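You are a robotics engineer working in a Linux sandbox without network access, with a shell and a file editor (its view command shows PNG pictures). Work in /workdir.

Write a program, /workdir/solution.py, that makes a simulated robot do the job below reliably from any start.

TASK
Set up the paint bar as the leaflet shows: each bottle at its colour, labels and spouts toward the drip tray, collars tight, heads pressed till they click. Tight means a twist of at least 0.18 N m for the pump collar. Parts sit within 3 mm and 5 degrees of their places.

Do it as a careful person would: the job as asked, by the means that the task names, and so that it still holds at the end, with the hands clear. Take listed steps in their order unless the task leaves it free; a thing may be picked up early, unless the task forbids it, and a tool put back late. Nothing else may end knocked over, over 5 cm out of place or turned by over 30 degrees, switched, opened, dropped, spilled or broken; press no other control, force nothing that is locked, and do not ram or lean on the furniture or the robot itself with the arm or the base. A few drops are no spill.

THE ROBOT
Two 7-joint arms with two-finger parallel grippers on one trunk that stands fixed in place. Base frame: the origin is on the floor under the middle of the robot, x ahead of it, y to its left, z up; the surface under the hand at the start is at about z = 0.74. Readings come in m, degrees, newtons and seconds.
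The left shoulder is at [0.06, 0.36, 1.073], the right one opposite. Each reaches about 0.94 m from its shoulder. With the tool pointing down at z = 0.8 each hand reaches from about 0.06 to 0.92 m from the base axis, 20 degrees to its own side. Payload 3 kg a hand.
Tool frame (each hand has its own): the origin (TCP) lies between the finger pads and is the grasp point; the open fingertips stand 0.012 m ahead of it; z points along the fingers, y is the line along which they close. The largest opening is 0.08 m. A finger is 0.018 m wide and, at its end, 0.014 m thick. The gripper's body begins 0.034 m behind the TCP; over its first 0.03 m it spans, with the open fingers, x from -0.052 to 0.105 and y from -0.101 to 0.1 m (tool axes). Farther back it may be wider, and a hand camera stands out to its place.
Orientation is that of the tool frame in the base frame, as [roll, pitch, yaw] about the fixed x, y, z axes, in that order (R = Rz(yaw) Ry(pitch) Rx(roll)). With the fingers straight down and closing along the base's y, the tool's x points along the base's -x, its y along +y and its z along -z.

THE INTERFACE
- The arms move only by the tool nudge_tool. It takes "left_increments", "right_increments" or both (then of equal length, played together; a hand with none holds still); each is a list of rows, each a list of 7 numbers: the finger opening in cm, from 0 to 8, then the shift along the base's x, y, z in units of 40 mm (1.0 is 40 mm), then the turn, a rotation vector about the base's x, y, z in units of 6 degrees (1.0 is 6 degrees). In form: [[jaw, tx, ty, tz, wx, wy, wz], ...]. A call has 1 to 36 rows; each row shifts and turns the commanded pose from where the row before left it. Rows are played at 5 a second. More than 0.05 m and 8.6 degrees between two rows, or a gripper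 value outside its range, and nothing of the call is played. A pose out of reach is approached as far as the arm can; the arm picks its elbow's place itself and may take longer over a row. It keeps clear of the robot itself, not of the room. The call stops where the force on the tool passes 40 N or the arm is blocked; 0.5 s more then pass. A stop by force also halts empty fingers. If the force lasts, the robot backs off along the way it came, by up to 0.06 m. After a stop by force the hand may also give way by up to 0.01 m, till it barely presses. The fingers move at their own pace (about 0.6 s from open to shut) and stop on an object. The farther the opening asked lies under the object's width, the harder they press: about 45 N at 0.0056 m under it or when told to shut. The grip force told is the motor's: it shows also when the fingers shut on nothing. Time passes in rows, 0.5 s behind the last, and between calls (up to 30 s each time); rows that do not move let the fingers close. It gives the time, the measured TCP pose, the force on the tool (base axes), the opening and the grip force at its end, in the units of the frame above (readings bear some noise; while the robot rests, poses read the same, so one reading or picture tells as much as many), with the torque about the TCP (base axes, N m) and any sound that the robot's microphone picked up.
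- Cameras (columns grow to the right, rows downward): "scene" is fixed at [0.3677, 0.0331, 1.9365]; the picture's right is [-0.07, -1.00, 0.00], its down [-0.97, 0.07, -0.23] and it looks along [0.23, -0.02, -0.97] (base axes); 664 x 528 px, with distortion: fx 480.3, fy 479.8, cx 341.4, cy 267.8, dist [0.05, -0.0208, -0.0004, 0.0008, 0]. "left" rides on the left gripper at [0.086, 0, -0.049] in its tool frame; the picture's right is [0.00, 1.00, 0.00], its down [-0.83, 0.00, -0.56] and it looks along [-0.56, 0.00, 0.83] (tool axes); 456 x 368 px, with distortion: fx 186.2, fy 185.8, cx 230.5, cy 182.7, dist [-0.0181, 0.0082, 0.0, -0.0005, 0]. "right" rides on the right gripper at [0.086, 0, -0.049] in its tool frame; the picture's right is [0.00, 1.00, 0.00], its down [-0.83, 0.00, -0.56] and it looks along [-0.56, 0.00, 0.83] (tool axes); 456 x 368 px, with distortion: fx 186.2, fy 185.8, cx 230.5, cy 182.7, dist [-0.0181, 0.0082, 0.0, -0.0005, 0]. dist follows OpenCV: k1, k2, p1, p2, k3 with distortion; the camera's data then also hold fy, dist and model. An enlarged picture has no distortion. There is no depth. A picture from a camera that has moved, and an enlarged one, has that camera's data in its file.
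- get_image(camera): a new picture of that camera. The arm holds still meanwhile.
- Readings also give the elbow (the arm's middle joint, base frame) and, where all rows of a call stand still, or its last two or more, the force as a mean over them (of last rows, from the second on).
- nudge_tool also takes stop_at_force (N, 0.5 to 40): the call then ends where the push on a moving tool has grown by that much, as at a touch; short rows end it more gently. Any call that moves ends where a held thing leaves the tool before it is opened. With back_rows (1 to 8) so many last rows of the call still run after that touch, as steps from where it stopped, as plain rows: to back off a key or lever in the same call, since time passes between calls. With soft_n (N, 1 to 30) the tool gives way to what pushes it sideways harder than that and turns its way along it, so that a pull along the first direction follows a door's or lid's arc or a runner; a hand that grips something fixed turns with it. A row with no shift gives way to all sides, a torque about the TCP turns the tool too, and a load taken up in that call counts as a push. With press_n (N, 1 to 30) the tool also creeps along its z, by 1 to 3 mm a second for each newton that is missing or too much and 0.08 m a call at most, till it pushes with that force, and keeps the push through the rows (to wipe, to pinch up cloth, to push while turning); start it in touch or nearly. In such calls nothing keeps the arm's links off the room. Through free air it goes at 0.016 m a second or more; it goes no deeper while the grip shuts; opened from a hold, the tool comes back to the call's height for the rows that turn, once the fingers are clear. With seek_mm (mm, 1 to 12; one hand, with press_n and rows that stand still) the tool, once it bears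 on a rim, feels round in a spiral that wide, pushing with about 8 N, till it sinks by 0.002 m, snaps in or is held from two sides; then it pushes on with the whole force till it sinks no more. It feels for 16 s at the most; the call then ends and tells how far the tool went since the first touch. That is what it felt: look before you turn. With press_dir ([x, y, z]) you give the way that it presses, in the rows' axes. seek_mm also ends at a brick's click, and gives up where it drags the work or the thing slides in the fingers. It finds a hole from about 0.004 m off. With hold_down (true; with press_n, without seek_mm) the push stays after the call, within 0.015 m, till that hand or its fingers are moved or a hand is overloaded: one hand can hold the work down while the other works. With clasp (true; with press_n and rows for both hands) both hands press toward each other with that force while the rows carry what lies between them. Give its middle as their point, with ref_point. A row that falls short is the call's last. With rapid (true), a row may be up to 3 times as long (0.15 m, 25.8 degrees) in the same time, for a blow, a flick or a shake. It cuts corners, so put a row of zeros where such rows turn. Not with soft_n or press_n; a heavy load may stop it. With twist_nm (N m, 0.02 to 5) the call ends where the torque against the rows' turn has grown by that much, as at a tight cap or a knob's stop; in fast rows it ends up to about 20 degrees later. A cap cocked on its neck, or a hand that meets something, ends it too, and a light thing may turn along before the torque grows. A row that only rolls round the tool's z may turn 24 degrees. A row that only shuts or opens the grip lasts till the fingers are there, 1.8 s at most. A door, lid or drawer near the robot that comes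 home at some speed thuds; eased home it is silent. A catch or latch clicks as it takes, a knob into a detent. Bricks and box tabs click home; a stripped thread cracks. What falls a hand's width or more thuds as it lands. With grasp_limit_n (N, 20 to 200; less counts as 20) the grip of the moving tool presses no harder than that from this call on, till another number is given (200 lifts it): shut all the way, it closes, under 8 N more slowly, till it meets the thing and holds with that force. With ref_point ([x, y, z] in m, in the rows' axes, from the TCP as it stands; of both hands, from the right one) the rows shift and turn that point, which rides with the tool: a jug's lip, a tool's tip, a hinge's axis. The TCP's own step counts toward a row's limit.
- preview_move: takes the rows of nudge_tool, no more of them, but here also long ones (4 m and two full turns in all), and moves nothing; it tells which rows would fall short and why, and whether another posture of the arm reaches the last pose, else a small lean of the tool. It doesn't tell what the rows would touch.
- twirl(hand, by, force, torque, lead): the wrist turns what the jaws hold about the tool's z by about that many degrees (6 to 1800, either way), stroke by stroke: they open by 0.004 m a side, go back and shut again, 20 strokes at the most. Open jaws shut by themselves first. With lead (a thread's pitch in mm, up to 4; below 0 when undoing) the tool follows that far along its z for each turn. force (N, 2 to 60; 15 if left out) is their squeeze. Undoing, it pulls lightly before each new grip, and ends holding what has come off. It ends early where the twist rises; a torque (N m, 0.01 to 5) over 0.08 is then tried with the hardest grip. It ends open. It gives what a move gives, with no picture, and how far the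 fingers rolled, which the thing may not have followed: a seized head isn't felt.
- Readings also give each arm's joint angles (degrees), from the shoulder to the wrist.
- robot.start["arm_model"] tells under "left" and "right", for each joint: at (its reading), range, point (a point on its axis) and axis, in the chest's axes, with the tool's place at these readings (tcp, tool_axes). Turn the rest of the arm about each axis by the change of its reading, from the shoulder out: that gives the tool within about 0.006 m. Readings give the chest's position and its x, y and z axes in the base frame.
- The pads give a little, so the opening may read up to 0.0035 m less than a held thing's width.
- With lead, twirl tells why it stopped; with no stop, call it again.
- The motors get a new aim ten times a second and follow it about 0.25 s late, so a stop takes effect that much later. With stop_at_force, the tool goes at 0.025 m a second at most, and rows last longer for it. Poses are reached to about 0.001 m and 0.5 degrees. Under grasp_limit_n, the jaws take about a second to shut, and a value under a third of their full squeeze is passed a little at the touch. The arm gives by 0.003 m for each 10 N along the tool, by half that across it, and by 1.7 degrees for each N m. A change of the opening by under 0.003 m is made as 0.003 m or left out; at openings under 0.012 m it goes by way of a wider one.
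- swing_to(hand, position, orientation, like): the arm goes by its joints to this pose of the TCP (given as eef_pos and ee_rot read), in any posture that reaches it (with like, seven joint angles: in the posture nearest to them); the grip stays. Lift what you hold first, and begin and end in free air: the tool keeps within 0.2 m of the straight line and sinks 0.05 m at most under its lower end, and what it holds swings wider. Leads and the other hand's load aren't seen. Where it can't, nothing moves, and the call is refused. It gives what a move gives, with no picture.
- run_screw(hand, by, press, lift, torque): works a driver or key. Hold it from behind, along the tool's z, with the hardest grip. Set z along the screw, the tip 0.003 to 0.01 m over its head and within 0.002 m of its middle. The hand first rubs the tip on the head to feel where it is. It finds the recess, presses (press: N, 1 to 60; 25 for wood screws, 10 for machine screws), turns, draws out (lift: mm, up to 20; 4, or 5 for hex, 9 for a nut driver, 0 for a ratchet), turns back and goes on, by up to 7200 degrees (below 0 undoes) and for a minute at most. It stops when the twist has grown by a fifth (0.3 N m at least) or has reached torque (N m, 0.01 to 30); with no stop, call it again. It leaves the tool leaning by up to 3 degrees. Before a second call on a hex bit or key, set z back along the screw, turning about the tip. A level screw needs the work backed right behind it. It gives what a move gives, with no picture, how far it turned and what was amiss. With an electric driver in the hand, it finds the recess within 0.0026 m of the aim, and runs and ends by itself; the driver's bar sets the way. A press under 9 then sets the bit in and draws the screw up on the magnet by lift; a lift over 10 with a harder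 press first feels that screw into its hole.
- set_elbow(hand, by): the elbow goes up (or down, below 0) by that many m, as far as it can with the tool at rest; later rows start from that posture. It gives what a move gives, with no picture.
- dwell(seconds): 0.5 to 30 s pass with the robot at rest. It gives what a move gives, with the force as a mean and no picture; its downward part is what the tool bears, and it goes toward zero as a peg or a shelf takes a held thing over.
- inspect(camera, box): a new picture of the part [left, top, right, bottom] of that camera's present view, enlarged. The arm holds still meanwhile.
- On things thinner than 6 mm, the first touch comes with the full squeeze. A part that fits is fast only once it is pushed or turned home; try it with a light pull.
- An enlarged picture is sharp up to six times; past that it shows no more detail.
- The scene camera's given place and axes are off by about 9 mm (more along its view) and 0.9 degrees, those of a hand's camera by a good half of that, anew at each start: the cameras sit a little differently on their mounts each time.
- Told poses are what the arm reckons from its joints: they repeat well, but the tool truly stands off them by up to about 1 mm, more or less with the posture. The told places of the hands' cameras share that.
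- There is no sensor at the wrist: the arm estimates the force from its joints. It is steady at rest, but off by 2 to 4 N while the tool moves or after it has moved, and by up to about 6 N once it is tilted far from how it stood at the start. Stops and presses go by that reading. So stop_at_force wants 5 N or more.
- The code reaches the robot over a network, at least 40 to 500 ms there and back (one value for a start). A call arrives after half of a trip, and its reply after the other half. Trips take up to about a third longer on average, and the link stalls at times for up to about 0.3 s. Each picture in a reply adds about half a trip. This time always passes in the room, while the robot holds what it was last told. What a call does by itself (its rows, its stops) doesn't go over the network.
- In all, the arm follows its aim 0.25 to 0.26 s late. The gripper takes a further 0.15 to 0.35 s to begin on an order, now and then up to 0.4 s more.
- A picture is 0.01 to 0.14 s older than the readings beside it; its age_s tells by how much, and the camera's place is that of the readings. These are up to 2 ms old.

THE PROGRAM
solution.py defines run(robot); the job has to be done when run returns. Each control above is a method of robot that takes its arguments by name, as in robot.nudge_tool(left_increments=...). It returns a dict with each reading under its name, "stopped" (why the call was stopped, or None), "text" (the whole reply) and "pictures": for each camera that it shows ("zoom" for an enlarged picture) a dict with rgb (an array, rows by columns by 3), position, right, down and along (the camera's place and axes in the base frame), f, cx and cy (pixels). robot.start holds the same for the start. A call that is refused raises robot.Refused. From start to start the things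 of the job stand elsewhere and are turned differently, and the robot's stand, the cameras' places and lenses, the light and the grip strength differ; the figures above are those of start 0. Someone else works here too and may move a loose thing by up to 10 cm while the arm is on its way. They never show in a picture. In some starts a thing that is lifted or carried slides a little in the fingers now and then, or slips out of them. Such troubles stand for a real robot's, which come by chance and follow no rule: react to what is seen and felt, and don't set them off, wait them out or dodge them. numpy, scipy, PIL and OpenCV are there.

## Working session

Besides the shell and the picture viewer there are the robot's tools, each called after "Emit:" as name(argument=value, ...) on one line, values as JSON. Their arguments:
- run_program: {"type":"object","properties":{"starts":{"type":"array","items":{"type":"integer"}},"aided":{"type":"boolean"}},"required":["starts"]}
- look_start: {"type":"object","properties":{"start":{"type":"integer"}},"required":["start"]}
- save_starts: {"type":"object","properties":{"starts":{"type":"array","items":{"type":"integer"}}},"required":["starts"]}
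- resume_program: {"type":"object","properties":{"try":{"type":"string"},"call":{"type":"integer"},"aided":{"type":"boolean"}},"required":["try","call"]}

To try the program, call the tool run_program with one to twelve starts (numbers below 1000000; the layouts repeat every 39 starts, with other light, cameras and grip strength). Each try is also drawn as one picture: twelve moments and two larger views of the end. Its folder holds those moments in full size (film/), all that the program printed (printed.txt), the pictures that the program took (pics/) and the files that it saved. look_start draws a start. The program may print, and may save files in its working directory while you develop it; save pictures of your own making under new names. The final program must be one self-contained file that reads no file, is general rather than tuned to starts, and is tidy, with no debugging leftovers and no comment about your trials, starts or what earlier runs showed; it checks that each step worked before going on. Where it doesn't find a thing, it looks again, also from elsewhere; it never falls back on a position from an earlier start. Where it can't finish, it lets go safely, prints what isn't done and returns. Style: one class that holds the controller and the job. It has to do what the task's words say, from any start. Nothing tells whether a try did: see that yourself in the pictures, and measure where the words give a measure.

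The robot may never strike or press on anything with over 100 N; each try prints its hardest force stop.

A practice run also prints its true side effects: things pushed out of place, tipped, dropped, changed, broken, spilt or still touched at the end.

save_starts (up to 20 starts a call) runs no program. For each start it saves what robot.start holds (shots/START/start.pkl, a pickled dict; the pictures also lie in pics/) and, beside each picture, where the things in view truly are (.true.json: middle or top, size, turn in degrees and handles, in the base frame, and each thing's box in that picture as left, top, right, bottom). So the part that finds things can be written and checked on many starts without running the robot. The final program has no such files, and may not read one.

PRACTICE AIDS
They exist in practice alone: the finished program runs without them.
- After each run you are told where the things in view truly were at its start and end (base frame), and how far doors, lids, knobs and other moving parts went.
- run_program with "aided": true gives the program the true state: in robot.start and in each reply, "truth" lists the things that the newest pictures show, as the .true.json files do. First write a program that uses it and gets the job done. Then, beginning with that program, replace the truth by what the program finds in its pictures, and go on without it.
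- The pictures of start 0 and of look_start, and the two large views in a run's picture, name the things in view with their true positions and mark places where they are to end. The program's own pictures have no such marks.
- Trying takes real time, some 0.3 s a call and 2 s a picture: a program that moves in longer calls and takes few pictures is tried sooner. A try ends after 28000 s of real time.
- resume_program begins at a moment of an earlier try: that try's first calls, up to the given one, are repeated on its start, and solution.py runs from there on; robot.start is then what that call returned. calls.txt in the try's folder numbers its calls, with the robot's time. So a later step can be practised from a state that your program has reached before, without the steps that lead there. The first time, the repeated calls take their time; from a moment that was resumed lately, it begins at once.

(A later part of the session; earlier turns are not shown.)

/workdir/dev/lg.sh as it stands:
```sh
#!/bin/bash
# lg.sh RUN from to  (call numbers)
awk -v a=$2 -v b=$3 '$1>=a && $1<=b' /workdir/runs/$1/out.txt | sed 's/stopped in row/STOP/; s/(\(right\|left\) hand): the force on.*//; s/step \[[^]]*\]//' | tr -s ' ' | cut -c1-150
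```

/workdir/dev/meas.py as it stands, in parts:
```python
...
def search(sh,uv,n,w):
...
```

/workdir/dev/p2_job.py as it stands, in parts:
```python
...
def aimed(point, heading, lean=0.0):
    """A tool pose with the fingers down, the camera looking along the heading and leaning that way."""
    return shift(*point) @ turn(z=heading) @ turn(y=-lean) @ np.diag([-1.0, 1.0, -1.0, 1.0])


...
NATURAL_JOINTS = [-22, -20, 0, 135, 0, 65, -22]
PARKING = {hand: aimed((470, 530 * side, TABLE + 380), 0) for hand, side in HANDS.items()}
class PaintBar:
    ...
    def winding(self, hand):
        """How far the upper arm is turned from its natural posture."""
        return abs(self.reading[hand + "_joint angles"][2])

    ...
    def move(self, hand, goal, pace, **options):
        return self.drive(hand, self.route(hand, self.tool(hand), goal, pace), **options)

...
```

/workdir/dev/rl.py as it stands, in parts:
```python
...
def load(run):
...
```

View /tmp/m.png

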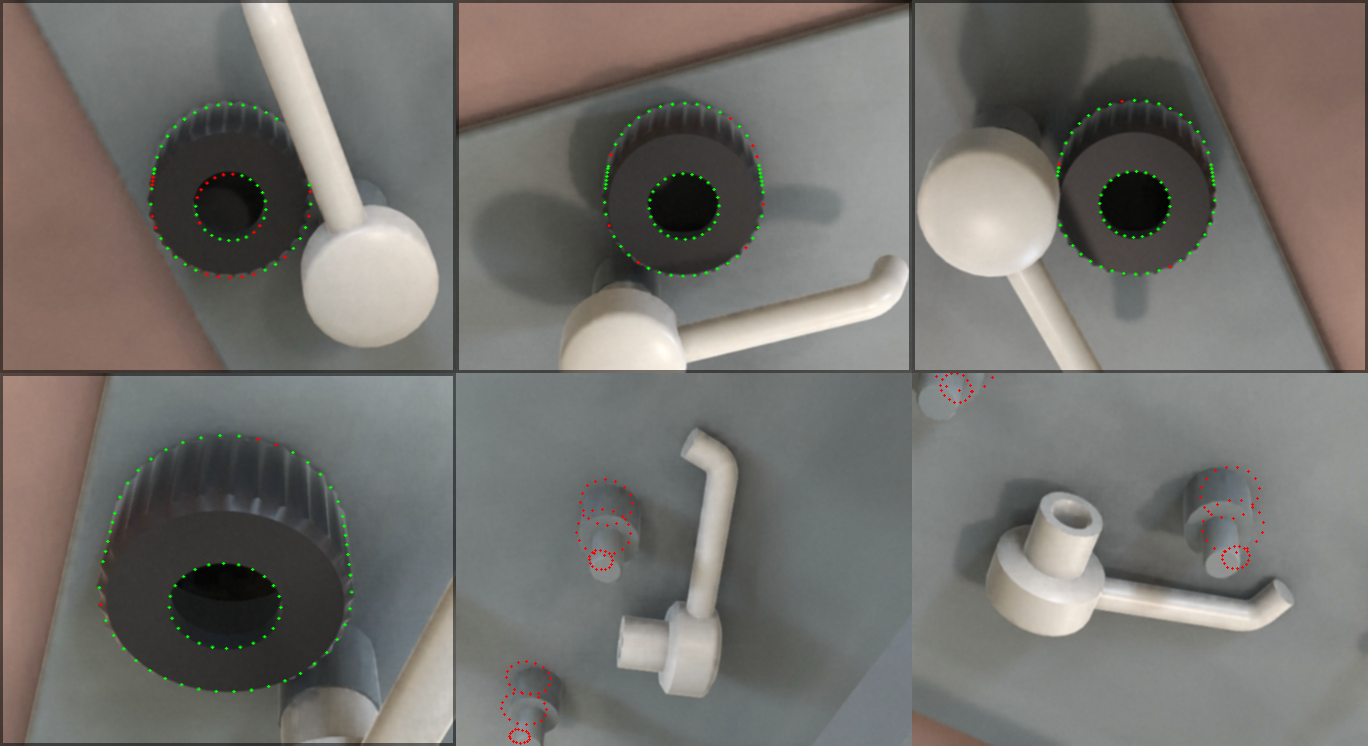

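```bash
cd /workdir && f() { bash dev/lg.sh $1 $2 $3 | grep -v "fit#.* \(stand\|board\|leaflet\) n" | grep -v "fit#.*q 0.[0-5]" | cut -c1-135 | awk '{k=$1 $4; if (k!=p) print; p=k}' | head -${4:-22}; echo; }; f 029_start8 1005 1090 26; f 029_start1 252 412 60 | grep -v " n8 "; f 029_start44 1640 1646
```

```text
1007 2053 . joints [-80.0, -14.7, 141.9, 160.2, 82.9, -22.4, -11.5]
1008 2056 . right 11 [ 380.3 -160.3 845.4] F [4.3, -1.6, 4.7] T [-0.05, 0.74, 0.04] w 0.0129 STOP 11 
1010 2060 install barrel13
1010 2060 survey
1011 2063 . SHORT right hand out of reach, approached as far as the arm can: row 6 (row 6: joint 5, 6 at its end (1 is at the shoulder)
1023 2084 . SHORT right hand out of reach, approached as far as the arm can: row 1 (row 1: joint 5, 6 at its end (1 is at the shoulder)
1025 2086 . SHORT right hand out of reach, approached as far as the arm can: row 1 (row 1: joint 5, 6 at its end (1 is at the shoulder)
1027 2087 . SHORT right hand out of reach, approached as far as the arm can: row 1 (row 1: joint 5, 6 at its end (1 is at the shoulder)
1029 2088 . SHORT right hand out of reach, approached as far as the arm can: row 1 (row 1: joint 5, 6 at its end (1 is at the shoulder)
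1031 2090 . SHORT right hand out of reach, approached as far as the arm can: row 1 (row 1: joint 5, 6 at its end (1 is at the shoulder)
1032 2095 . SHORT right hand out of reach, approached as far as the arm can: row 1 (row 1: joint 5, 6 at its end (1 is at the shoulder)
1034 2096 . SHORT right hand out of reach, approached as far as the arm can: row 2 (row 2: joint 5, 6 at its end (1 is at the shoulder)
1036 2098 . SHORT right hand out of reach, approached as far as the arm can: row 3 (row 3: joint 5, 6 at its end (1 is at the shoulder)
1037 2098 fit#494 barrel n3 q 0.94/0.87 at [ 433.5 -173. 753.3] 77.3 err [-0.3 -0.1 0.9] tilt 84.1/83
1038 2101 . SHORT right hand out of reach, approached as far as the arm can: row 1 (row 1: joint 5, 6 at its end (1 is at the shoulder)
1040 2102 . SHORT right hand out of reach, approached as far as the arm can: row 2 (row 2: joint 5, 6 at its end (1 is at the shoulder)
1041 2102 survey
1042 2104 . SHORT right hand out of reach, approached as far as the arm can: row 1 (row 1: joint 5, 6 at its end (1 is at the shoulder)
1054 2124 . SHORT right hand out of reach, approached as far as the arm can: row 1 (row 1: joint 5, 6 at its end (1 is at the shoulder)
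1056 2126 . SHORT right hand out of reach, approached as far as the arm can: row 1 (row 1: joint 5, 6 at its end (1 is at the shoulder)
1058 2127 . SHORT right hand out of reach, approached as far as the arm can: row 1 (row 1: joint 5, 6 at its end (1 is at the shoulder)
1060 2128 . SHORT right hand out of reach, approached as far as the arm can: row 1 (row 1: joint 5, 6 at its end (1 is at the shoulder)
1062 2130 . SHORT right hand out of reach, approached as far as the arm can: row 1 (row 1: joint 5, 6 at its end (1 is at the shoulder)
1062 2130 fit#507 barrel n8 q 0.93/0.84 at [ 434.2 -172.7 753.4] 77.3 err [0.4 0.3 1.2] tilt 84.4/83
1063 2139 . SHORT right hand out of reach, approached as far as the arm can: row 1 (row 1: joint 5, 6 at its end (1 is at the shoulder)
1065 2140 . SHORT right hand out of reach, approached as far as the arm can: row 2 (row 2: joint 5, 6 at its end (1 is at the shoulder)

253 529 put yellow bottle5 left 0
254 534 . left 20 [547. 66.8 998.7] F [1.5, 2.6, 0.5] T [-0.24, -0.02, 0.05] w 0.04 ['heard: thud']
255 536 !! the yellow bottle has slipped out of the fingers
257 540 install yellow bottle5
257 540 survey
285 601 fit#170 bottle n3 q 0.60/0.57 at [469.2 144. 769.4] -110.4 err [0.6 0.3 5. ] dyaw -0.4 tilt 90.4/90
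299 635 fit#175 bottle n3 q 0.78/0.61 at [469.5 144.6 763.8] -110.4 err [ 1. 1.1 -0.5] dyaw -0.4 tilt 90.4/90
299 635 find_label right yellow bottle5
299 635 plan_pass yellow bottle5 
299 635 -> plan(right cost 0.0 at [-0. 0. 44.] head 90 lean 90 yaw 0) | plan(left cost 0.0 at [ 0. 0. 104.] head 60 lean 0 yaw 0)
306 659 take yellow bottle5 plan(right cost 0.0 at [-0. 0. 44.] head 90 lean 90 yaw 0)
309 667 fit#182 bottle n1 q 0.75/0.48 at [469.3 144.9 763.8] 69.7 err [ 0.8 1.3 -0.7] dyaw -0.3 tilt 90.5/90
313 674 . right 10 [428.3 159.8 763.8] F [0.8, 0.2, 0.7] T [-0.02, 0.1, 0.19] w 0.07 
318 681 pass_over yellow bottle5 plan(right cost 0.0 at [-0. 0. 44.] head 90 lean 90 yaw 0) plan(left cost 0.0 at [ 0. 0. 104.] head 60
320 691 meet yellow bottle5 plan(right cost 0.0 at [-0. 0. 44.] head 90 lean 90 yaw 0) plan(left cost 0.0 at [ 0. 0. 104.] head 60 lean
321 694 . swing_to []
322 696 . swing_to []
332 712 . swing_to []
334 717 . swing_to []
334 717 !! the yellow bottle can't be made out in the other hand
334 717 set_down right yellow bottle5
334 717 put yellow bottle5 right
337 726 fit#187 bottle n1 q 0.66/0.33 at [469.5 144.4 772.8] 69.2 err [ 0.1 0.3 -0.7] dyaw -0.8 tilt 90.6/91
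337 726 hold moved [ -0.6 -0.8 -27.7 -0.3 0. -0.5]
341 737 . right 7 [428.8 159.7 794.4] F [0.7, 0.8, -0.8] T [-0.17, 0.22, 0.08] w 0.0462 
342 739 . right 27 [429.1 159.7 791.7] F [0.3, 0.5, -1.8] T [-0.09, 0.13, 0.09] w 0.0462 STOP 6 
344 742 install yellow bottle5
355 770 fit#191 bottle n3 q 0.72/0.59 at [469. 145.3 763.4] 70.4 err [ 0.2 0.1 -0.3] dyaw 0.4 tilt 89.7/90
355 770 find_label left yellow bottle5
369 804 fit#198 bottle n3 q 0.76/0.61 at [469.5 146.1 763.7] 70.1 err [ 0.8 1.2 -0.9] dyaw 0.1 tilt 90.6/90
369 804 take yellow bottle5 plan(right cost 11.1 at [ 0. 0. 107.6] head 90 lean 30 yaw 0)
371 812 fit#202 bottle n1 q 0.79/0.61 at [469.3 146. 763.6] 70.5 err [ 0.6 0.7 -1.1] dyaw 0.5 tilt 90.7/90
375 819 . right 10 [368.2 183.7 762.5] F [-0.6, 2.7, 1.6] T [-0.25, 0.13, -0.12] w 0.0501 
380 826 put yellow bottle5 right 0
381 828 . SHORT right hand out of reach, approached as far as the arm can: row 5 (row 5: the arm would meet the other arm; short by 0.0
383 831 fit#204 bottle n1 q 0.95/0.81 at [474.2 115.9 819.5] 58.5 err [ 0.4 0.2 -1.5] dyaw 0.5 tilt 90.0/89
383 831 hold moved [ 0.3 0.5 -4.7 0.9 1.9 0.2]
389 846 . right 12 [600.3 10.3 862.6] F [-0.9, 1.9, 0.3] T [0.0, 0.12, 0.06] w 0.0249 
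390 849 . right 9 [601.6 8.1 852.6] F [-0.4, 2.4, -1.6] T [-0.24, 0.15, 0.11] w 0.0249 STOP 9 
392 852 check_seat right yellow bottle5
398 860 !! the yellow bottle doesn't sit right
398 860 install yellow bottle5
410 884 !! the yellow bottle isn't where it was
410 884 install yellow bottle5
410 884 survey

1640 3445 fit#744 head n3 q 0.92/0.83 at [ 744.6 -228.2 774.7] 108.3 err [ 1. -0.7 -0.6] dyaw 0.3 tilt 172.1/173
1640 3445 take head15 plan(right cost 4.8 at [ 0. 0. 23.9] head 65 lean 12 yaw 0)
1642 3459 fit#749 head n1 q 0.83/0.61 at [ 750.1 -227.1 734.6] -71.4 err [ 2.9 -0.4 -12.4] dyaw -179.4 tilt 6.9/173
1645 3464 !! the arm falls short of its goal
```

```bash
cd /workdir && awk '$1>=1000 && $1<=1034' runs/029_start8/out.txt | grep -v "fit#" | cut -c1-230 | tr -s ' ' | head -24; python3 - <<'E'
import pickle,glob,numpy as np
np.set_printoptions(suppress=True,precision=0,linewidth=200)
J=[]
for d in glob.glob('/workdir/runs/02[78]_start*'):
    A,S=pickle.load(open(d+'/all.pkl','rb'))
    J+=[a[h+'_joint angles'] for a in A for h in ('left','right') if h+'_joint angles' in a]
J=np.array(J); print(np.percentile(J,[0,.1,1,50,99,99.9,100],axis=0))
st=pickle.load(open('/workdir/shots/0/start.pkl','rb')); print(st['arm_model']['right']['range'])
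E
```

```text
1003 2039 . right 30 [ 927.7 -289.4 941.5] F [3.8, -0.2, 2.2] T [-0.12, 0.64, -0.03] w 0.0129 stopped in row 6 (right hand): the force on the tool changed by as much as was asked; the 
1004 2040 !! the barrel doesn't go into its place
1007 2053 . joints [-80.0, -14.7, 141.9, 160.2, 82.9, -22.4, -11.5]
1008 2056 . right 11 [ 380.3 -160.3 845.4] F [4.3, -1.6, 4.7] T [-0.05, 0.74, 0.04] w 0.0129 stopped in row 11 (right hand): the force on the tool changed by as much as was asked; the 
1010 2060 install barrel13
1010 2060 hunt barrel13
1010 2060 survey
1011 2063 . SHORT right hand out of reach, approached as far as the arm can: row 6 (row 6: joint 5, 6 at its end (1 is at the shoulder); short by 0.006 m and 1.0 degrees)
1023 2084 . SHORT right hand out of reach, approached as far as the arm can: row 1 (row 1: joint 5, 6 at its end (1 is at the shoulder); short by 0.033 m and 4.0 degrees)
1025 2086 . SHORT right hand out of reach, approached as far as the arm can: row 1 (row 1: joint 5, 6 at its end (1 is at the shoulder); short by 0.036 m and 4.0 degrees)
1027 2087 . SHORT right hand out of reach, approached as far as the arm can: row 1 (row 1: joint 5, 6 at its end (1 is at the shoulder); short by 0.026 m and 5.0 degrees)
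1029 2088 . SHORT right hand out of reach, approached as far as the arm can: row 1 (row 1: joint 5, 6 at its end (1 is at the shoulder); short by 0.02 m and 5.0 degrees)
1031 2090 . SHORT right hand out of reach, approached as far as the arm can: row 1 (row 1: joint 5, 6 at its end (1 is at the shoulder); short by 0.035 m and 3.0 degrees)
1032 2095 . SHORT right hand out of reach, approached as far as the arm can: row 1 (row 1: joint 5, 6 at its end (1 is at the shoulder); short by 0.018 m and 4.0 degrees)
1034 2096 . SHORT right hand out of reach, approached as far as the arm can: row 2 (row 2: joint 5, 6 at its end (1 is at the shoulder); short by 0.006 m and 7.0 degrees)
[[-164.  -55. -110.   47.  -82.  -30. -201.]
 [-105.  -30.  -58.   57.  -61.    1. -195.]
 [ -47.  -22.  -38.   66.  -32.   16. -188.]
 [  -3.  -20.   -1.  132.   -2.   67.  -21.]
 [  74.   57.   58.  152.   33.   72.  106.]
 [  90.   64.  138.  166.   75.   78.  112.]
 [ 146.   71.  164.  170.  105.   83.  116.]]
[[-164.0, 164.0], [-99.0, 99.0], [-164.0, 164.0], [6.0, 174.0], [-164.0, 164.0], [-33.0, 179.0], [-209.0, 119.0]]
```

```bash
cd /workdir && cat > dev/e6.py <<'E'


def _main(job):
    rng = np.random.default_rng(int(1e4 * abs(job.reading['left_eef_pos'][0])))
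    hand = 'right'; J = lambda: np.round(job.reading[hand + '_joint angles']).astype(int).tolist()
    def swing(goal):
        angles = Rotation.from_matrix(goal[:3, :3]).as_euler("xyz", degrees=True)
        try: job.reading = job.robot.swing_to(hand=hand, position=(goal[:3, 3] / 1000).tolist(), orientation=angles.tolist(), like=NATURAL_JOINTS); print('   swung', J())
        except job.robot.Refused as e: print('   refused', str(e)[:260])
    job.move('left', PARKING['left'], 40); job.move(hand, PARKING[hand], 40)
    for trial in range(7):
        g = aimed((rng.uniform(340, 420), rng.uniform(-330, -100), rng.uniform(1000, 1060)), rng.uniform(-30, 70), 36)
        job.move(hand, aimed((700, -200, 1100), 60, 36), 40); job.move(hand, g, 30)
        if job.winding(hand) > 25: job.reading = job.robot.set_elbow(hand=hand, by=0.3)
        a = J(); job.move(hand, PARKING[hand], 40)
        if job.winding(hand) > 25: job.reading = job.robot.set_elbow(hand=hand, by=0.3)
        print(trial, a, '->', J())
        for goal in (PARKING[hand], aimed((700, -450, 1150), 0), aimed((750, -400, 1200), 0, 45), aimed((600, -600, 1150), -30, 20)):
            if job.winding(hand) > 25:
                job.move(hand, goal, 40); print('  at', goal[:3, 3], J()); swing(goal)
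E
cat dev/p1_vision.py dev/p2_job.py dev/p3_dev.py dev/e6.py > solution.py
```

```text
(no output)
```

Emit:
run_program(starts=[3,5], aided=true)

```text
start 3: the program ran to its end; ended at 98 s after 37 calls; force stops 0; side effects: none; picture: runs/030_start3/film.png
truly, at the start (base frame, m): paint bar stand middle [0.746, 0.056, 0.761], turned 99.0 degrees; square yellow paint bottle middle [0.594, 0.383, 0.796], turned -139.0 degrees; pump barrel middle [0.903, -0.218, 0.813], turned -107.0 degrees; square blue paint bottle middle [0.476, 0.392, 0.796], turned -37.0 degrees; pump barrel middle [0.883, -0.285, 0.813], turned -107.0 degrees; square green paint bottle middle [0.662, 0.292, 0.796], turned 164.0 degrees; pump barrel middle [0.862, -0.352, 0.813], turned -107.0 degrees; drip tray middle [0.767, 0.318, 0.748], turned -108.0 degrees; steel grate middle [0.622, 0.514, 0.752], turned 158.0 degrees; pump collar middle [0.574, -0.115, 0.748], turned -21.0 degrees; pump head middle [0.803, -0.187, 0.774], turned -107.0 degrees; pump collar middle [0.681, -0.193, 0.752], turned 156.0 degrees; pump head middle [0.782, -0.254, 0.774], turned -107.0 degrees; pump collar middle [0.495, -0.297, 0.748], turned 11.0 degrees; pump head middle [0.762, -0.321, 0.774], turned -107.0 degrees
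truly, at the end (base frame, m): paint bar stand middle [0.746, 0.056, 0.761], turned 99.0 degrees; square yellow paint bottle middle [0.594, 0.383, 0.796], turned -139.0 degrees; pump barrel middle [0.903, -0.218, 0.813], turned -107.0 degrees; square blue paint bottle middle [0.476, 0.392, 0.796], turned -37.0 degrees; pump barrel middle [0.883, -0.285, 0.813], turned -107.0 degrees; square green paint bottle middle [0.662, 0.292, 0.796], turned 164.0 degrees; pump barrel middle [0.862, -0.352, 0.813], turned -107.0 degrees; drip tray middle [0.767, 0.318, 0.748], turned -108.0 degrees; steel grate middle [0.622, 0.514, 0.752], turned 158.0 degrees; pump collar middle [0.574, -0.115, 0.748], turned -21.0 degrees; pump head middle [0.803, -0.187, 0.774], turned -107.0 degrees; pump collar middle [0.681, -0.193, 0.752], turned 156.0 degrees; pump head middle [0.782, -0.254, 0.774], turned -107.0 degrees; pump collar middle [0.495, -0.297, 0.748], turned 11.0 degrees; pump head middle [0.762, -0.321, 0.774], turned -107.0 degrees
0 [-44, -98, 50, 174, 87, 96, -77] -> [-58, -24, 31, 132, 13, 69, -33]
  at [ 470. -530. 1120.] [-58, -24, 31, 132, 13, 69, -33]
   swung [-24, -20, 1, 133, 1, 67, -23]
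1 [-26, -97, 58, 174, 86, 78, -52] -> [-59, -24, 32, 132, 14, 69, -34]
  at [ 470. -530. 1120.] [-59, -24, 33, 132, 13, 69, -34]
   swung [-23, -20, 1, 133, 0, 67, -23]
2 [8, -49, 23, 173, 56, 28, -55] -> [-38, -20, 14, 132, 5, 68, -27]
3 [33, -35, 23, 173, 51, 7, -36] -> [-26, -20, 3, 132, 1, 68, -24]
4 [11, -35, 28, 169, 48, 10, -32] -> [-31, -20, 8, 133, 3, 67, -25]
5 [-33, -86, 52, 174, 87, 83, -79] -> [-46, -22, 22, 132, 8, 68, -29]
6 [41, -30, 5, 158, -45, 44, 96] -> [-8, -21, -14, 132, -5, 68, -18]

start 5: the program ran to its end; ended at 97 s after 39 calls; force stops 0; side effects: none; picture: runs/030_start5/film.png
truly, at the start (base frame, m): paint bar stand middle [0.731, 0.0, 0.761], turned -16.0 degrees; square yellow paint bottle middle [0.599, 0.349, 0.796], turned -115.0 degrees; pump barrel middle [0.833, -0.192, 0.813], turned -82.0 degrees; square blue paint bottle middle [0.458, 0.396, 0.796], turned -7.0 degrees; pump barrel middle [0.843, -0.261, 0.813], turned -82.0 degrees; square green paint bottle middle [0.59, 0.196, 0.796], turned 85.0 degrees; pump barrel middle [0.853, -0.33, 0.813], turned -82.0 degrees; drip tray middle [0.799, 0.299, 0.748], turned -99.0 degrees; steel grate middle [0.693, 0.347, 0.752], turned 103.0 degrees; pump collar middle [0.512, -0.031, 0.748], turned 15.0 degrees; pump head middle [0.729, -0.207, 0.774], turned -82.0 degrees; pump collar middle [0.427, -0.14, 0.748], turned -49.0 degrees; pump head middle [0.739, -0.276, 0.774], turned -82.0 degrees; pump collar middle [0.504, -0.319, 0.748], turned 91.0 degrees; pump head middle [0.749, -0.345, 0.774], turned -82.0 degrees; drying board middle [0.752, -0.274, 0.788], turned -82.0 degrees
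truly, at the end (base frame, m): paint bar stand middle [0.731, 0.0, 0.761], turned -16.0 degrees; square yellow paint bottle middle [0.599, 0.349, 0.796], turned -115.0 degrees; pump barrel middle [0.833, -0.192, 0.813], turned -82.0 degrees; square blue paint bottle middle [0.458, 0.396, 0.796], turned -7.0 degrees; pump barrel middle [0.843, -0.261, 0.813], turned -82.0 degrees; square green paint bottle middle [0.59, 0.196, 0.796], turned 85.0 degrees; pump barrel middle [0.853, -0.33, 0.813], turned -82.0 degrees; drip tray middle [0.799, 0.299, 0.748], turned -99.0 degrees; steel grate middle [0.693, 0.347, 0.752], turned 103.0 degrees; pump collar middle [0.512, -0.031, 0.748], turned 15.0 degrees; pump head middle [0.729, -0.207, 0.774], turned -82.0 degrees; pump collar middle [0.427, -0.14, 0.748], turned -49.0 degrees; pump head middle [0.739, -0.276, 0.774], turned -82.0 degrees; pump collar middle [0.504, -0.319, 0.748], turned 91.0 degrees; pump head middle [0.749, -0.345, 0.774], turned -82.0 degrees
0 [-25, -57, 35, 174, 72, 43, -71] -> [-62, -25, 35, 132, 15, 69, -35]
  at [ 470. -530. 1120.] [-62, -25, 35, 132, 15, 69, -35]
   swung [-23, -20, 1, 133, 0, 67, -23]
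1 [2, -53, 38, 174, 70, 30, -55] -> [-51, -22, 25, 132, 10, 68, -31]
  at [ 470. -530. 1120.] [-51, -22, 25, 132, 10, 68, -31]
   swung [-24, -20, 1, 133, 0, 67, -23]
2 [-33, -76, 69, 174, 67, 42, 1] -> [-34, -20, 10, 133, 4, 68, -26]
3 [-3, -45, 18, 172, 64, 40, -88] -> [-47, -21, 22, 132, 8, 68, -30]
4 [-22, -84, 57, 174, 70, 54, -24] -> [-29, -20, 6, 133, 2, 67, -24]
5 [-2, -45, 14, 169, 56, 44, -86] -> [-43, -21, 18, 132, 7, 68, -28]
6 [22, -29, 20, 162, -40, 24, 79] -> [8, -23, -27, 132, -11, 68, -14]
  at [ 470. -530. 1120.] [8, -22, -27, 132, -11, 69, -13]
   swung [-23, -20, 1, 133, 0, 67, -23]
```

```bash
cd /workdir && cat > dev/e6.py <<'E'


def _main(job):
    hand = 'right'; J = lambda: np.round(job.reading[hand + '_joint angles']).astype(int).tolist()
    def swing(goal, like=NATURAL_JOINTS):
        angles = Rotation.from_matrix(goal[:3, :3]).as_euler("xyz", degrees=True)
        try: job.reading = job.robot.swing_to(hand=hand, position=(goal[:3, 3] / 1000).tolist(), orientation=angles.tolist(), like=like); print('   swung', J())
        except job.robot.Refused as e: print('   refused', str(e)[:200])
    job.move('left', PARKING['left'], 40); job.move(hand, PARKING[hand], 40)
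    for heading, lean in ((60, 36), (30, 36), (0, 36), (90, 36)):
        g = aimed((380, -160, 1000), heading, lean)
        job.move(hand, aimed((900, -280, 1050), 0, 36), 40); job.move(hand, g, 25); print('first', J())
        swing(g, [-80.0, -14.7, 141.9, 160.2, 82.9, -22.4, -11.5])
        job.move(hand, aimed((470, -420, 1110), 0), 40); job.reading = job.robot.set_elbow(hand=hand, by=0.3); print(' survey', J())
        job.move(hand, PARKING[hand], 40); job.reading = job.robot.set_elbow(hand=hand, by=0.3); print(' park', J())
        for goal in (PARKING[hand], aimed((700, -450, 1150), 0), aimed((750, -400, 1200), 0, 45), aimed((600, -600, 1150), -30, 20)):
            if job.winding(hand) > 25:
                job.move(hand, goal, 40); print('  at', goal[:3, 3], J()); swing(goal)
E
cat dev/p1_vision.py dev/p2_job.py dev/p3_dev.py dev/e6.py > solution.py
```

```text
(no output)
```

Emit:
run_program(starts=[8], aided=true)

```text
start 8: the program ran to its end; ended at 94 s after 32 calls; force stops 0; side effects: none; picture: runs/031_start8/film.png
truly, at the start (base frame, m): paint bar stand middle [0.763, -0.018, 0.761], turned 180.0 degrees; square yellow paint bottle middle [0.629, 0.368, 0.796], turned -39.0 degrees; pump barrel middle [0.878, -0.158, 0.813], turned -70.0 degrees; square blue paint bottle middle [0.436, 0.318, 0.796], turned 133.0 degrees; pump barrel middle [0.902, -0.223, 0.813], turned -70.0 degrees; square green paint bottle middle [0.729, 0.202, 0.796], turned -65.0 degrees; pump barrel middle [0.927, -0.289, 0.813], turned -70.0 degrees; drip tray middle [0.832, 0.326, 0.748], turned -90.0 degrees; steel grate middle [0.759, 0.377, 0.752], turned 84.0 degrees; pump collar middle [0.571, -0.039, 0.748], turned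 -50.0 degrees; pump head middle [0.779, -0.194, 0.774], turned -70.0 degrees; pump collar middle [0.596, -0.131, 0.748], turned 127.0 degrees; pump head middle [0.804, -0.26, 0.774], turned -70.0 degrees; pump collar middle [0.544, -0.334, 0.748], turned 27.0 degrees; pump head middle [0.828, -0.325, 0.774], turned -70.0 degrees; drying board middle [0.816, -0.255, 0.788], turned -70.0 degrees
truly, at the end (base frame, m): paint bar stand middle [0.763, -0.018, 0.761], turned 180.0 degrees; square yellow paint bottle middle [0.629, 0.368, 0.796], turned -39.0 degrees; pump barrel middle [0.878, -0.158, 0.813], turned -70.0 degrees; square blue paint bottle middle [0.436, 0.318, 0.796], turned 133.0 degrees; pump barrel middle [0.902, -0.223, 0.813], turned -70.0 degrees; square green paint bottle middle [0.729, 0.202, 0.796], turned -65.0 degrees; pump barrel middle [0.927, -0.289, 0.813], turned -70.0 degrees; drip tray middle [0.832, 0.326, 0.748], turned -90.0 degrees; steel grate middle [0.759, 0.377, 0.752], turned 84.0 degrees; pump collar middle [0.571, -0.039, 0.748], turned -50.0 degrees; pump head middle [0.779, -0.194, 0.774], turned -70.0 degrees; pump collar middle [0.596, -0.131, 0.748], turned 127.0 degrees; pump head middle [0.804, -0.26, 0.774], turned -70.0 degrees; pump collar middle [0.544, -0.334, 0.748], turned 27.0 degrees; pump head middle [0.828, -0.325, 0.774], turned -70.0 degrees
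first [16, -34, 20, 169, 72, 26, -86]
   swung [-20, -52, 52, 167, 88, 54, -92]
 survey [-34, -27, 23, 138, 11, 68, -18]
 park [-39, -21, 15, 132, 5, 68, -27]
first [15, -34, 36, 172, 70, 7, -47]
   swung [-17, -62, 66, 169, 92, 42, -55]
 survey [-18, -25, 8, 138, 4, 66, -12]
 park [-22, -20, 0, 132, 0, 67, -22]
first [25, -33, 6, 170, -53, 18, 79]
   swung [-19, -76, 78, 167, 80, 43, -8]
 survey [-25, -26, 15, 138, 7, 67, -15]
 park [-30, -20, 6, 133, 3, 67, -24]
first [-17, -34, 37, 160, 68, 61, -116]
   swung [-113, 42, 129, 166, 4, 29, -72]
 survey [-162, 28, 157, 139, -11, 67, 1]
 park [-155, 27, 138, 132, -19, 71, -6]
  at [ 470. -530. 1120.] [-155, 27, 138, 132, -19, 71, -6]
   swung [-24, -20, 2, 133, 0, 67, -23]
```

```bash
cd /workdir && cp dev/p1_vision.py dev/v4_p1.py && cp dev/p2_job.py dev/v4_p2.py && cat > /tmp/a.py <<'E'
import re,glob,collections,numpy as np
T=collections.defaultdict(list);Fa=collections.defaultdict(list)
for p in glob.glob('/workdir/runs/02[4-9]_start*/out.txt'):
    groups=collections.defaultdict(list); hunting=False
    for l in open(p):
        if ' hunt ' in l: hunting=True
        if ' take ' in l: hunting=False
        m=re.search(r'fit#\d+ (\w+) n3 q ([\d.]+)/([\d.]+).*err \[(.*?)\]',l)
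        if m and hunting: groups[l.split()[0]].append((float(m[2])+float(m[3]),m[1],float(m[2]),float(m[3]),np.linalg.norm([float(v) for v in m[4].split()])))
    for g in groups.values():
        _,k,q,w,e=max(g)
        if q>=.62: (T if e<5 else Fa)[k].append(w)
for k in T: print(k,len(T[k]),'true lowest',sorted(T[k])[:8],'false',len(Fa[k]),sorted(Fa[k])[::-1][:12])
E
python3 /tmp/a.py
```

```text
grate 13 true lowest [0.48, 0.82, 0.91, 0.92, 0.92, 0.93, 0.94, 0.95] false 3 [0.72, 0.7, 0.62]
bottle 42 true lowest [0.56, 0.6, 0.61, 0.61, 0.62, 0.64, 0.64, 0.64] false 15 [0.65, 0.64, 0.62, 0.6, 0.6, 0.59, 0.58, 0.58, 0.57, 0.56, 0.55, 0.55]
barrel 73 true lowest [0.55, 0.6, 0.6, 0.6, 0.62, 0.63, 0.64, 0.65] false 31 [0.68, 0.65, 0.6, 0.59, 0.58, 0.56, 0.56, 0.54, 0.54, 0.53, 0.51, 0.5]
collar 32 true lowest [0.63, 0.67, 0.7, 0.72, 0.73, 0.74, 0.75, 0.76] false 1 [0.82]
head 45 true lowest [0.62, 0.63, 0.63, 0.68, 0.72, 0.73, 0.75, 0.76] false 23 [0.64, 0.62, 0.62, 0.61, 0.6, 0.59, 0.57, 0.56, 0.55, 0.54, 0.51, 0.46]
tray 30 true lowest [0.74, 0.75, 0.76, 0.8, 0.81, 0.81, 0.82, 0.85] false 4 [0.75, 0.65, 0.35, 0.11]
```

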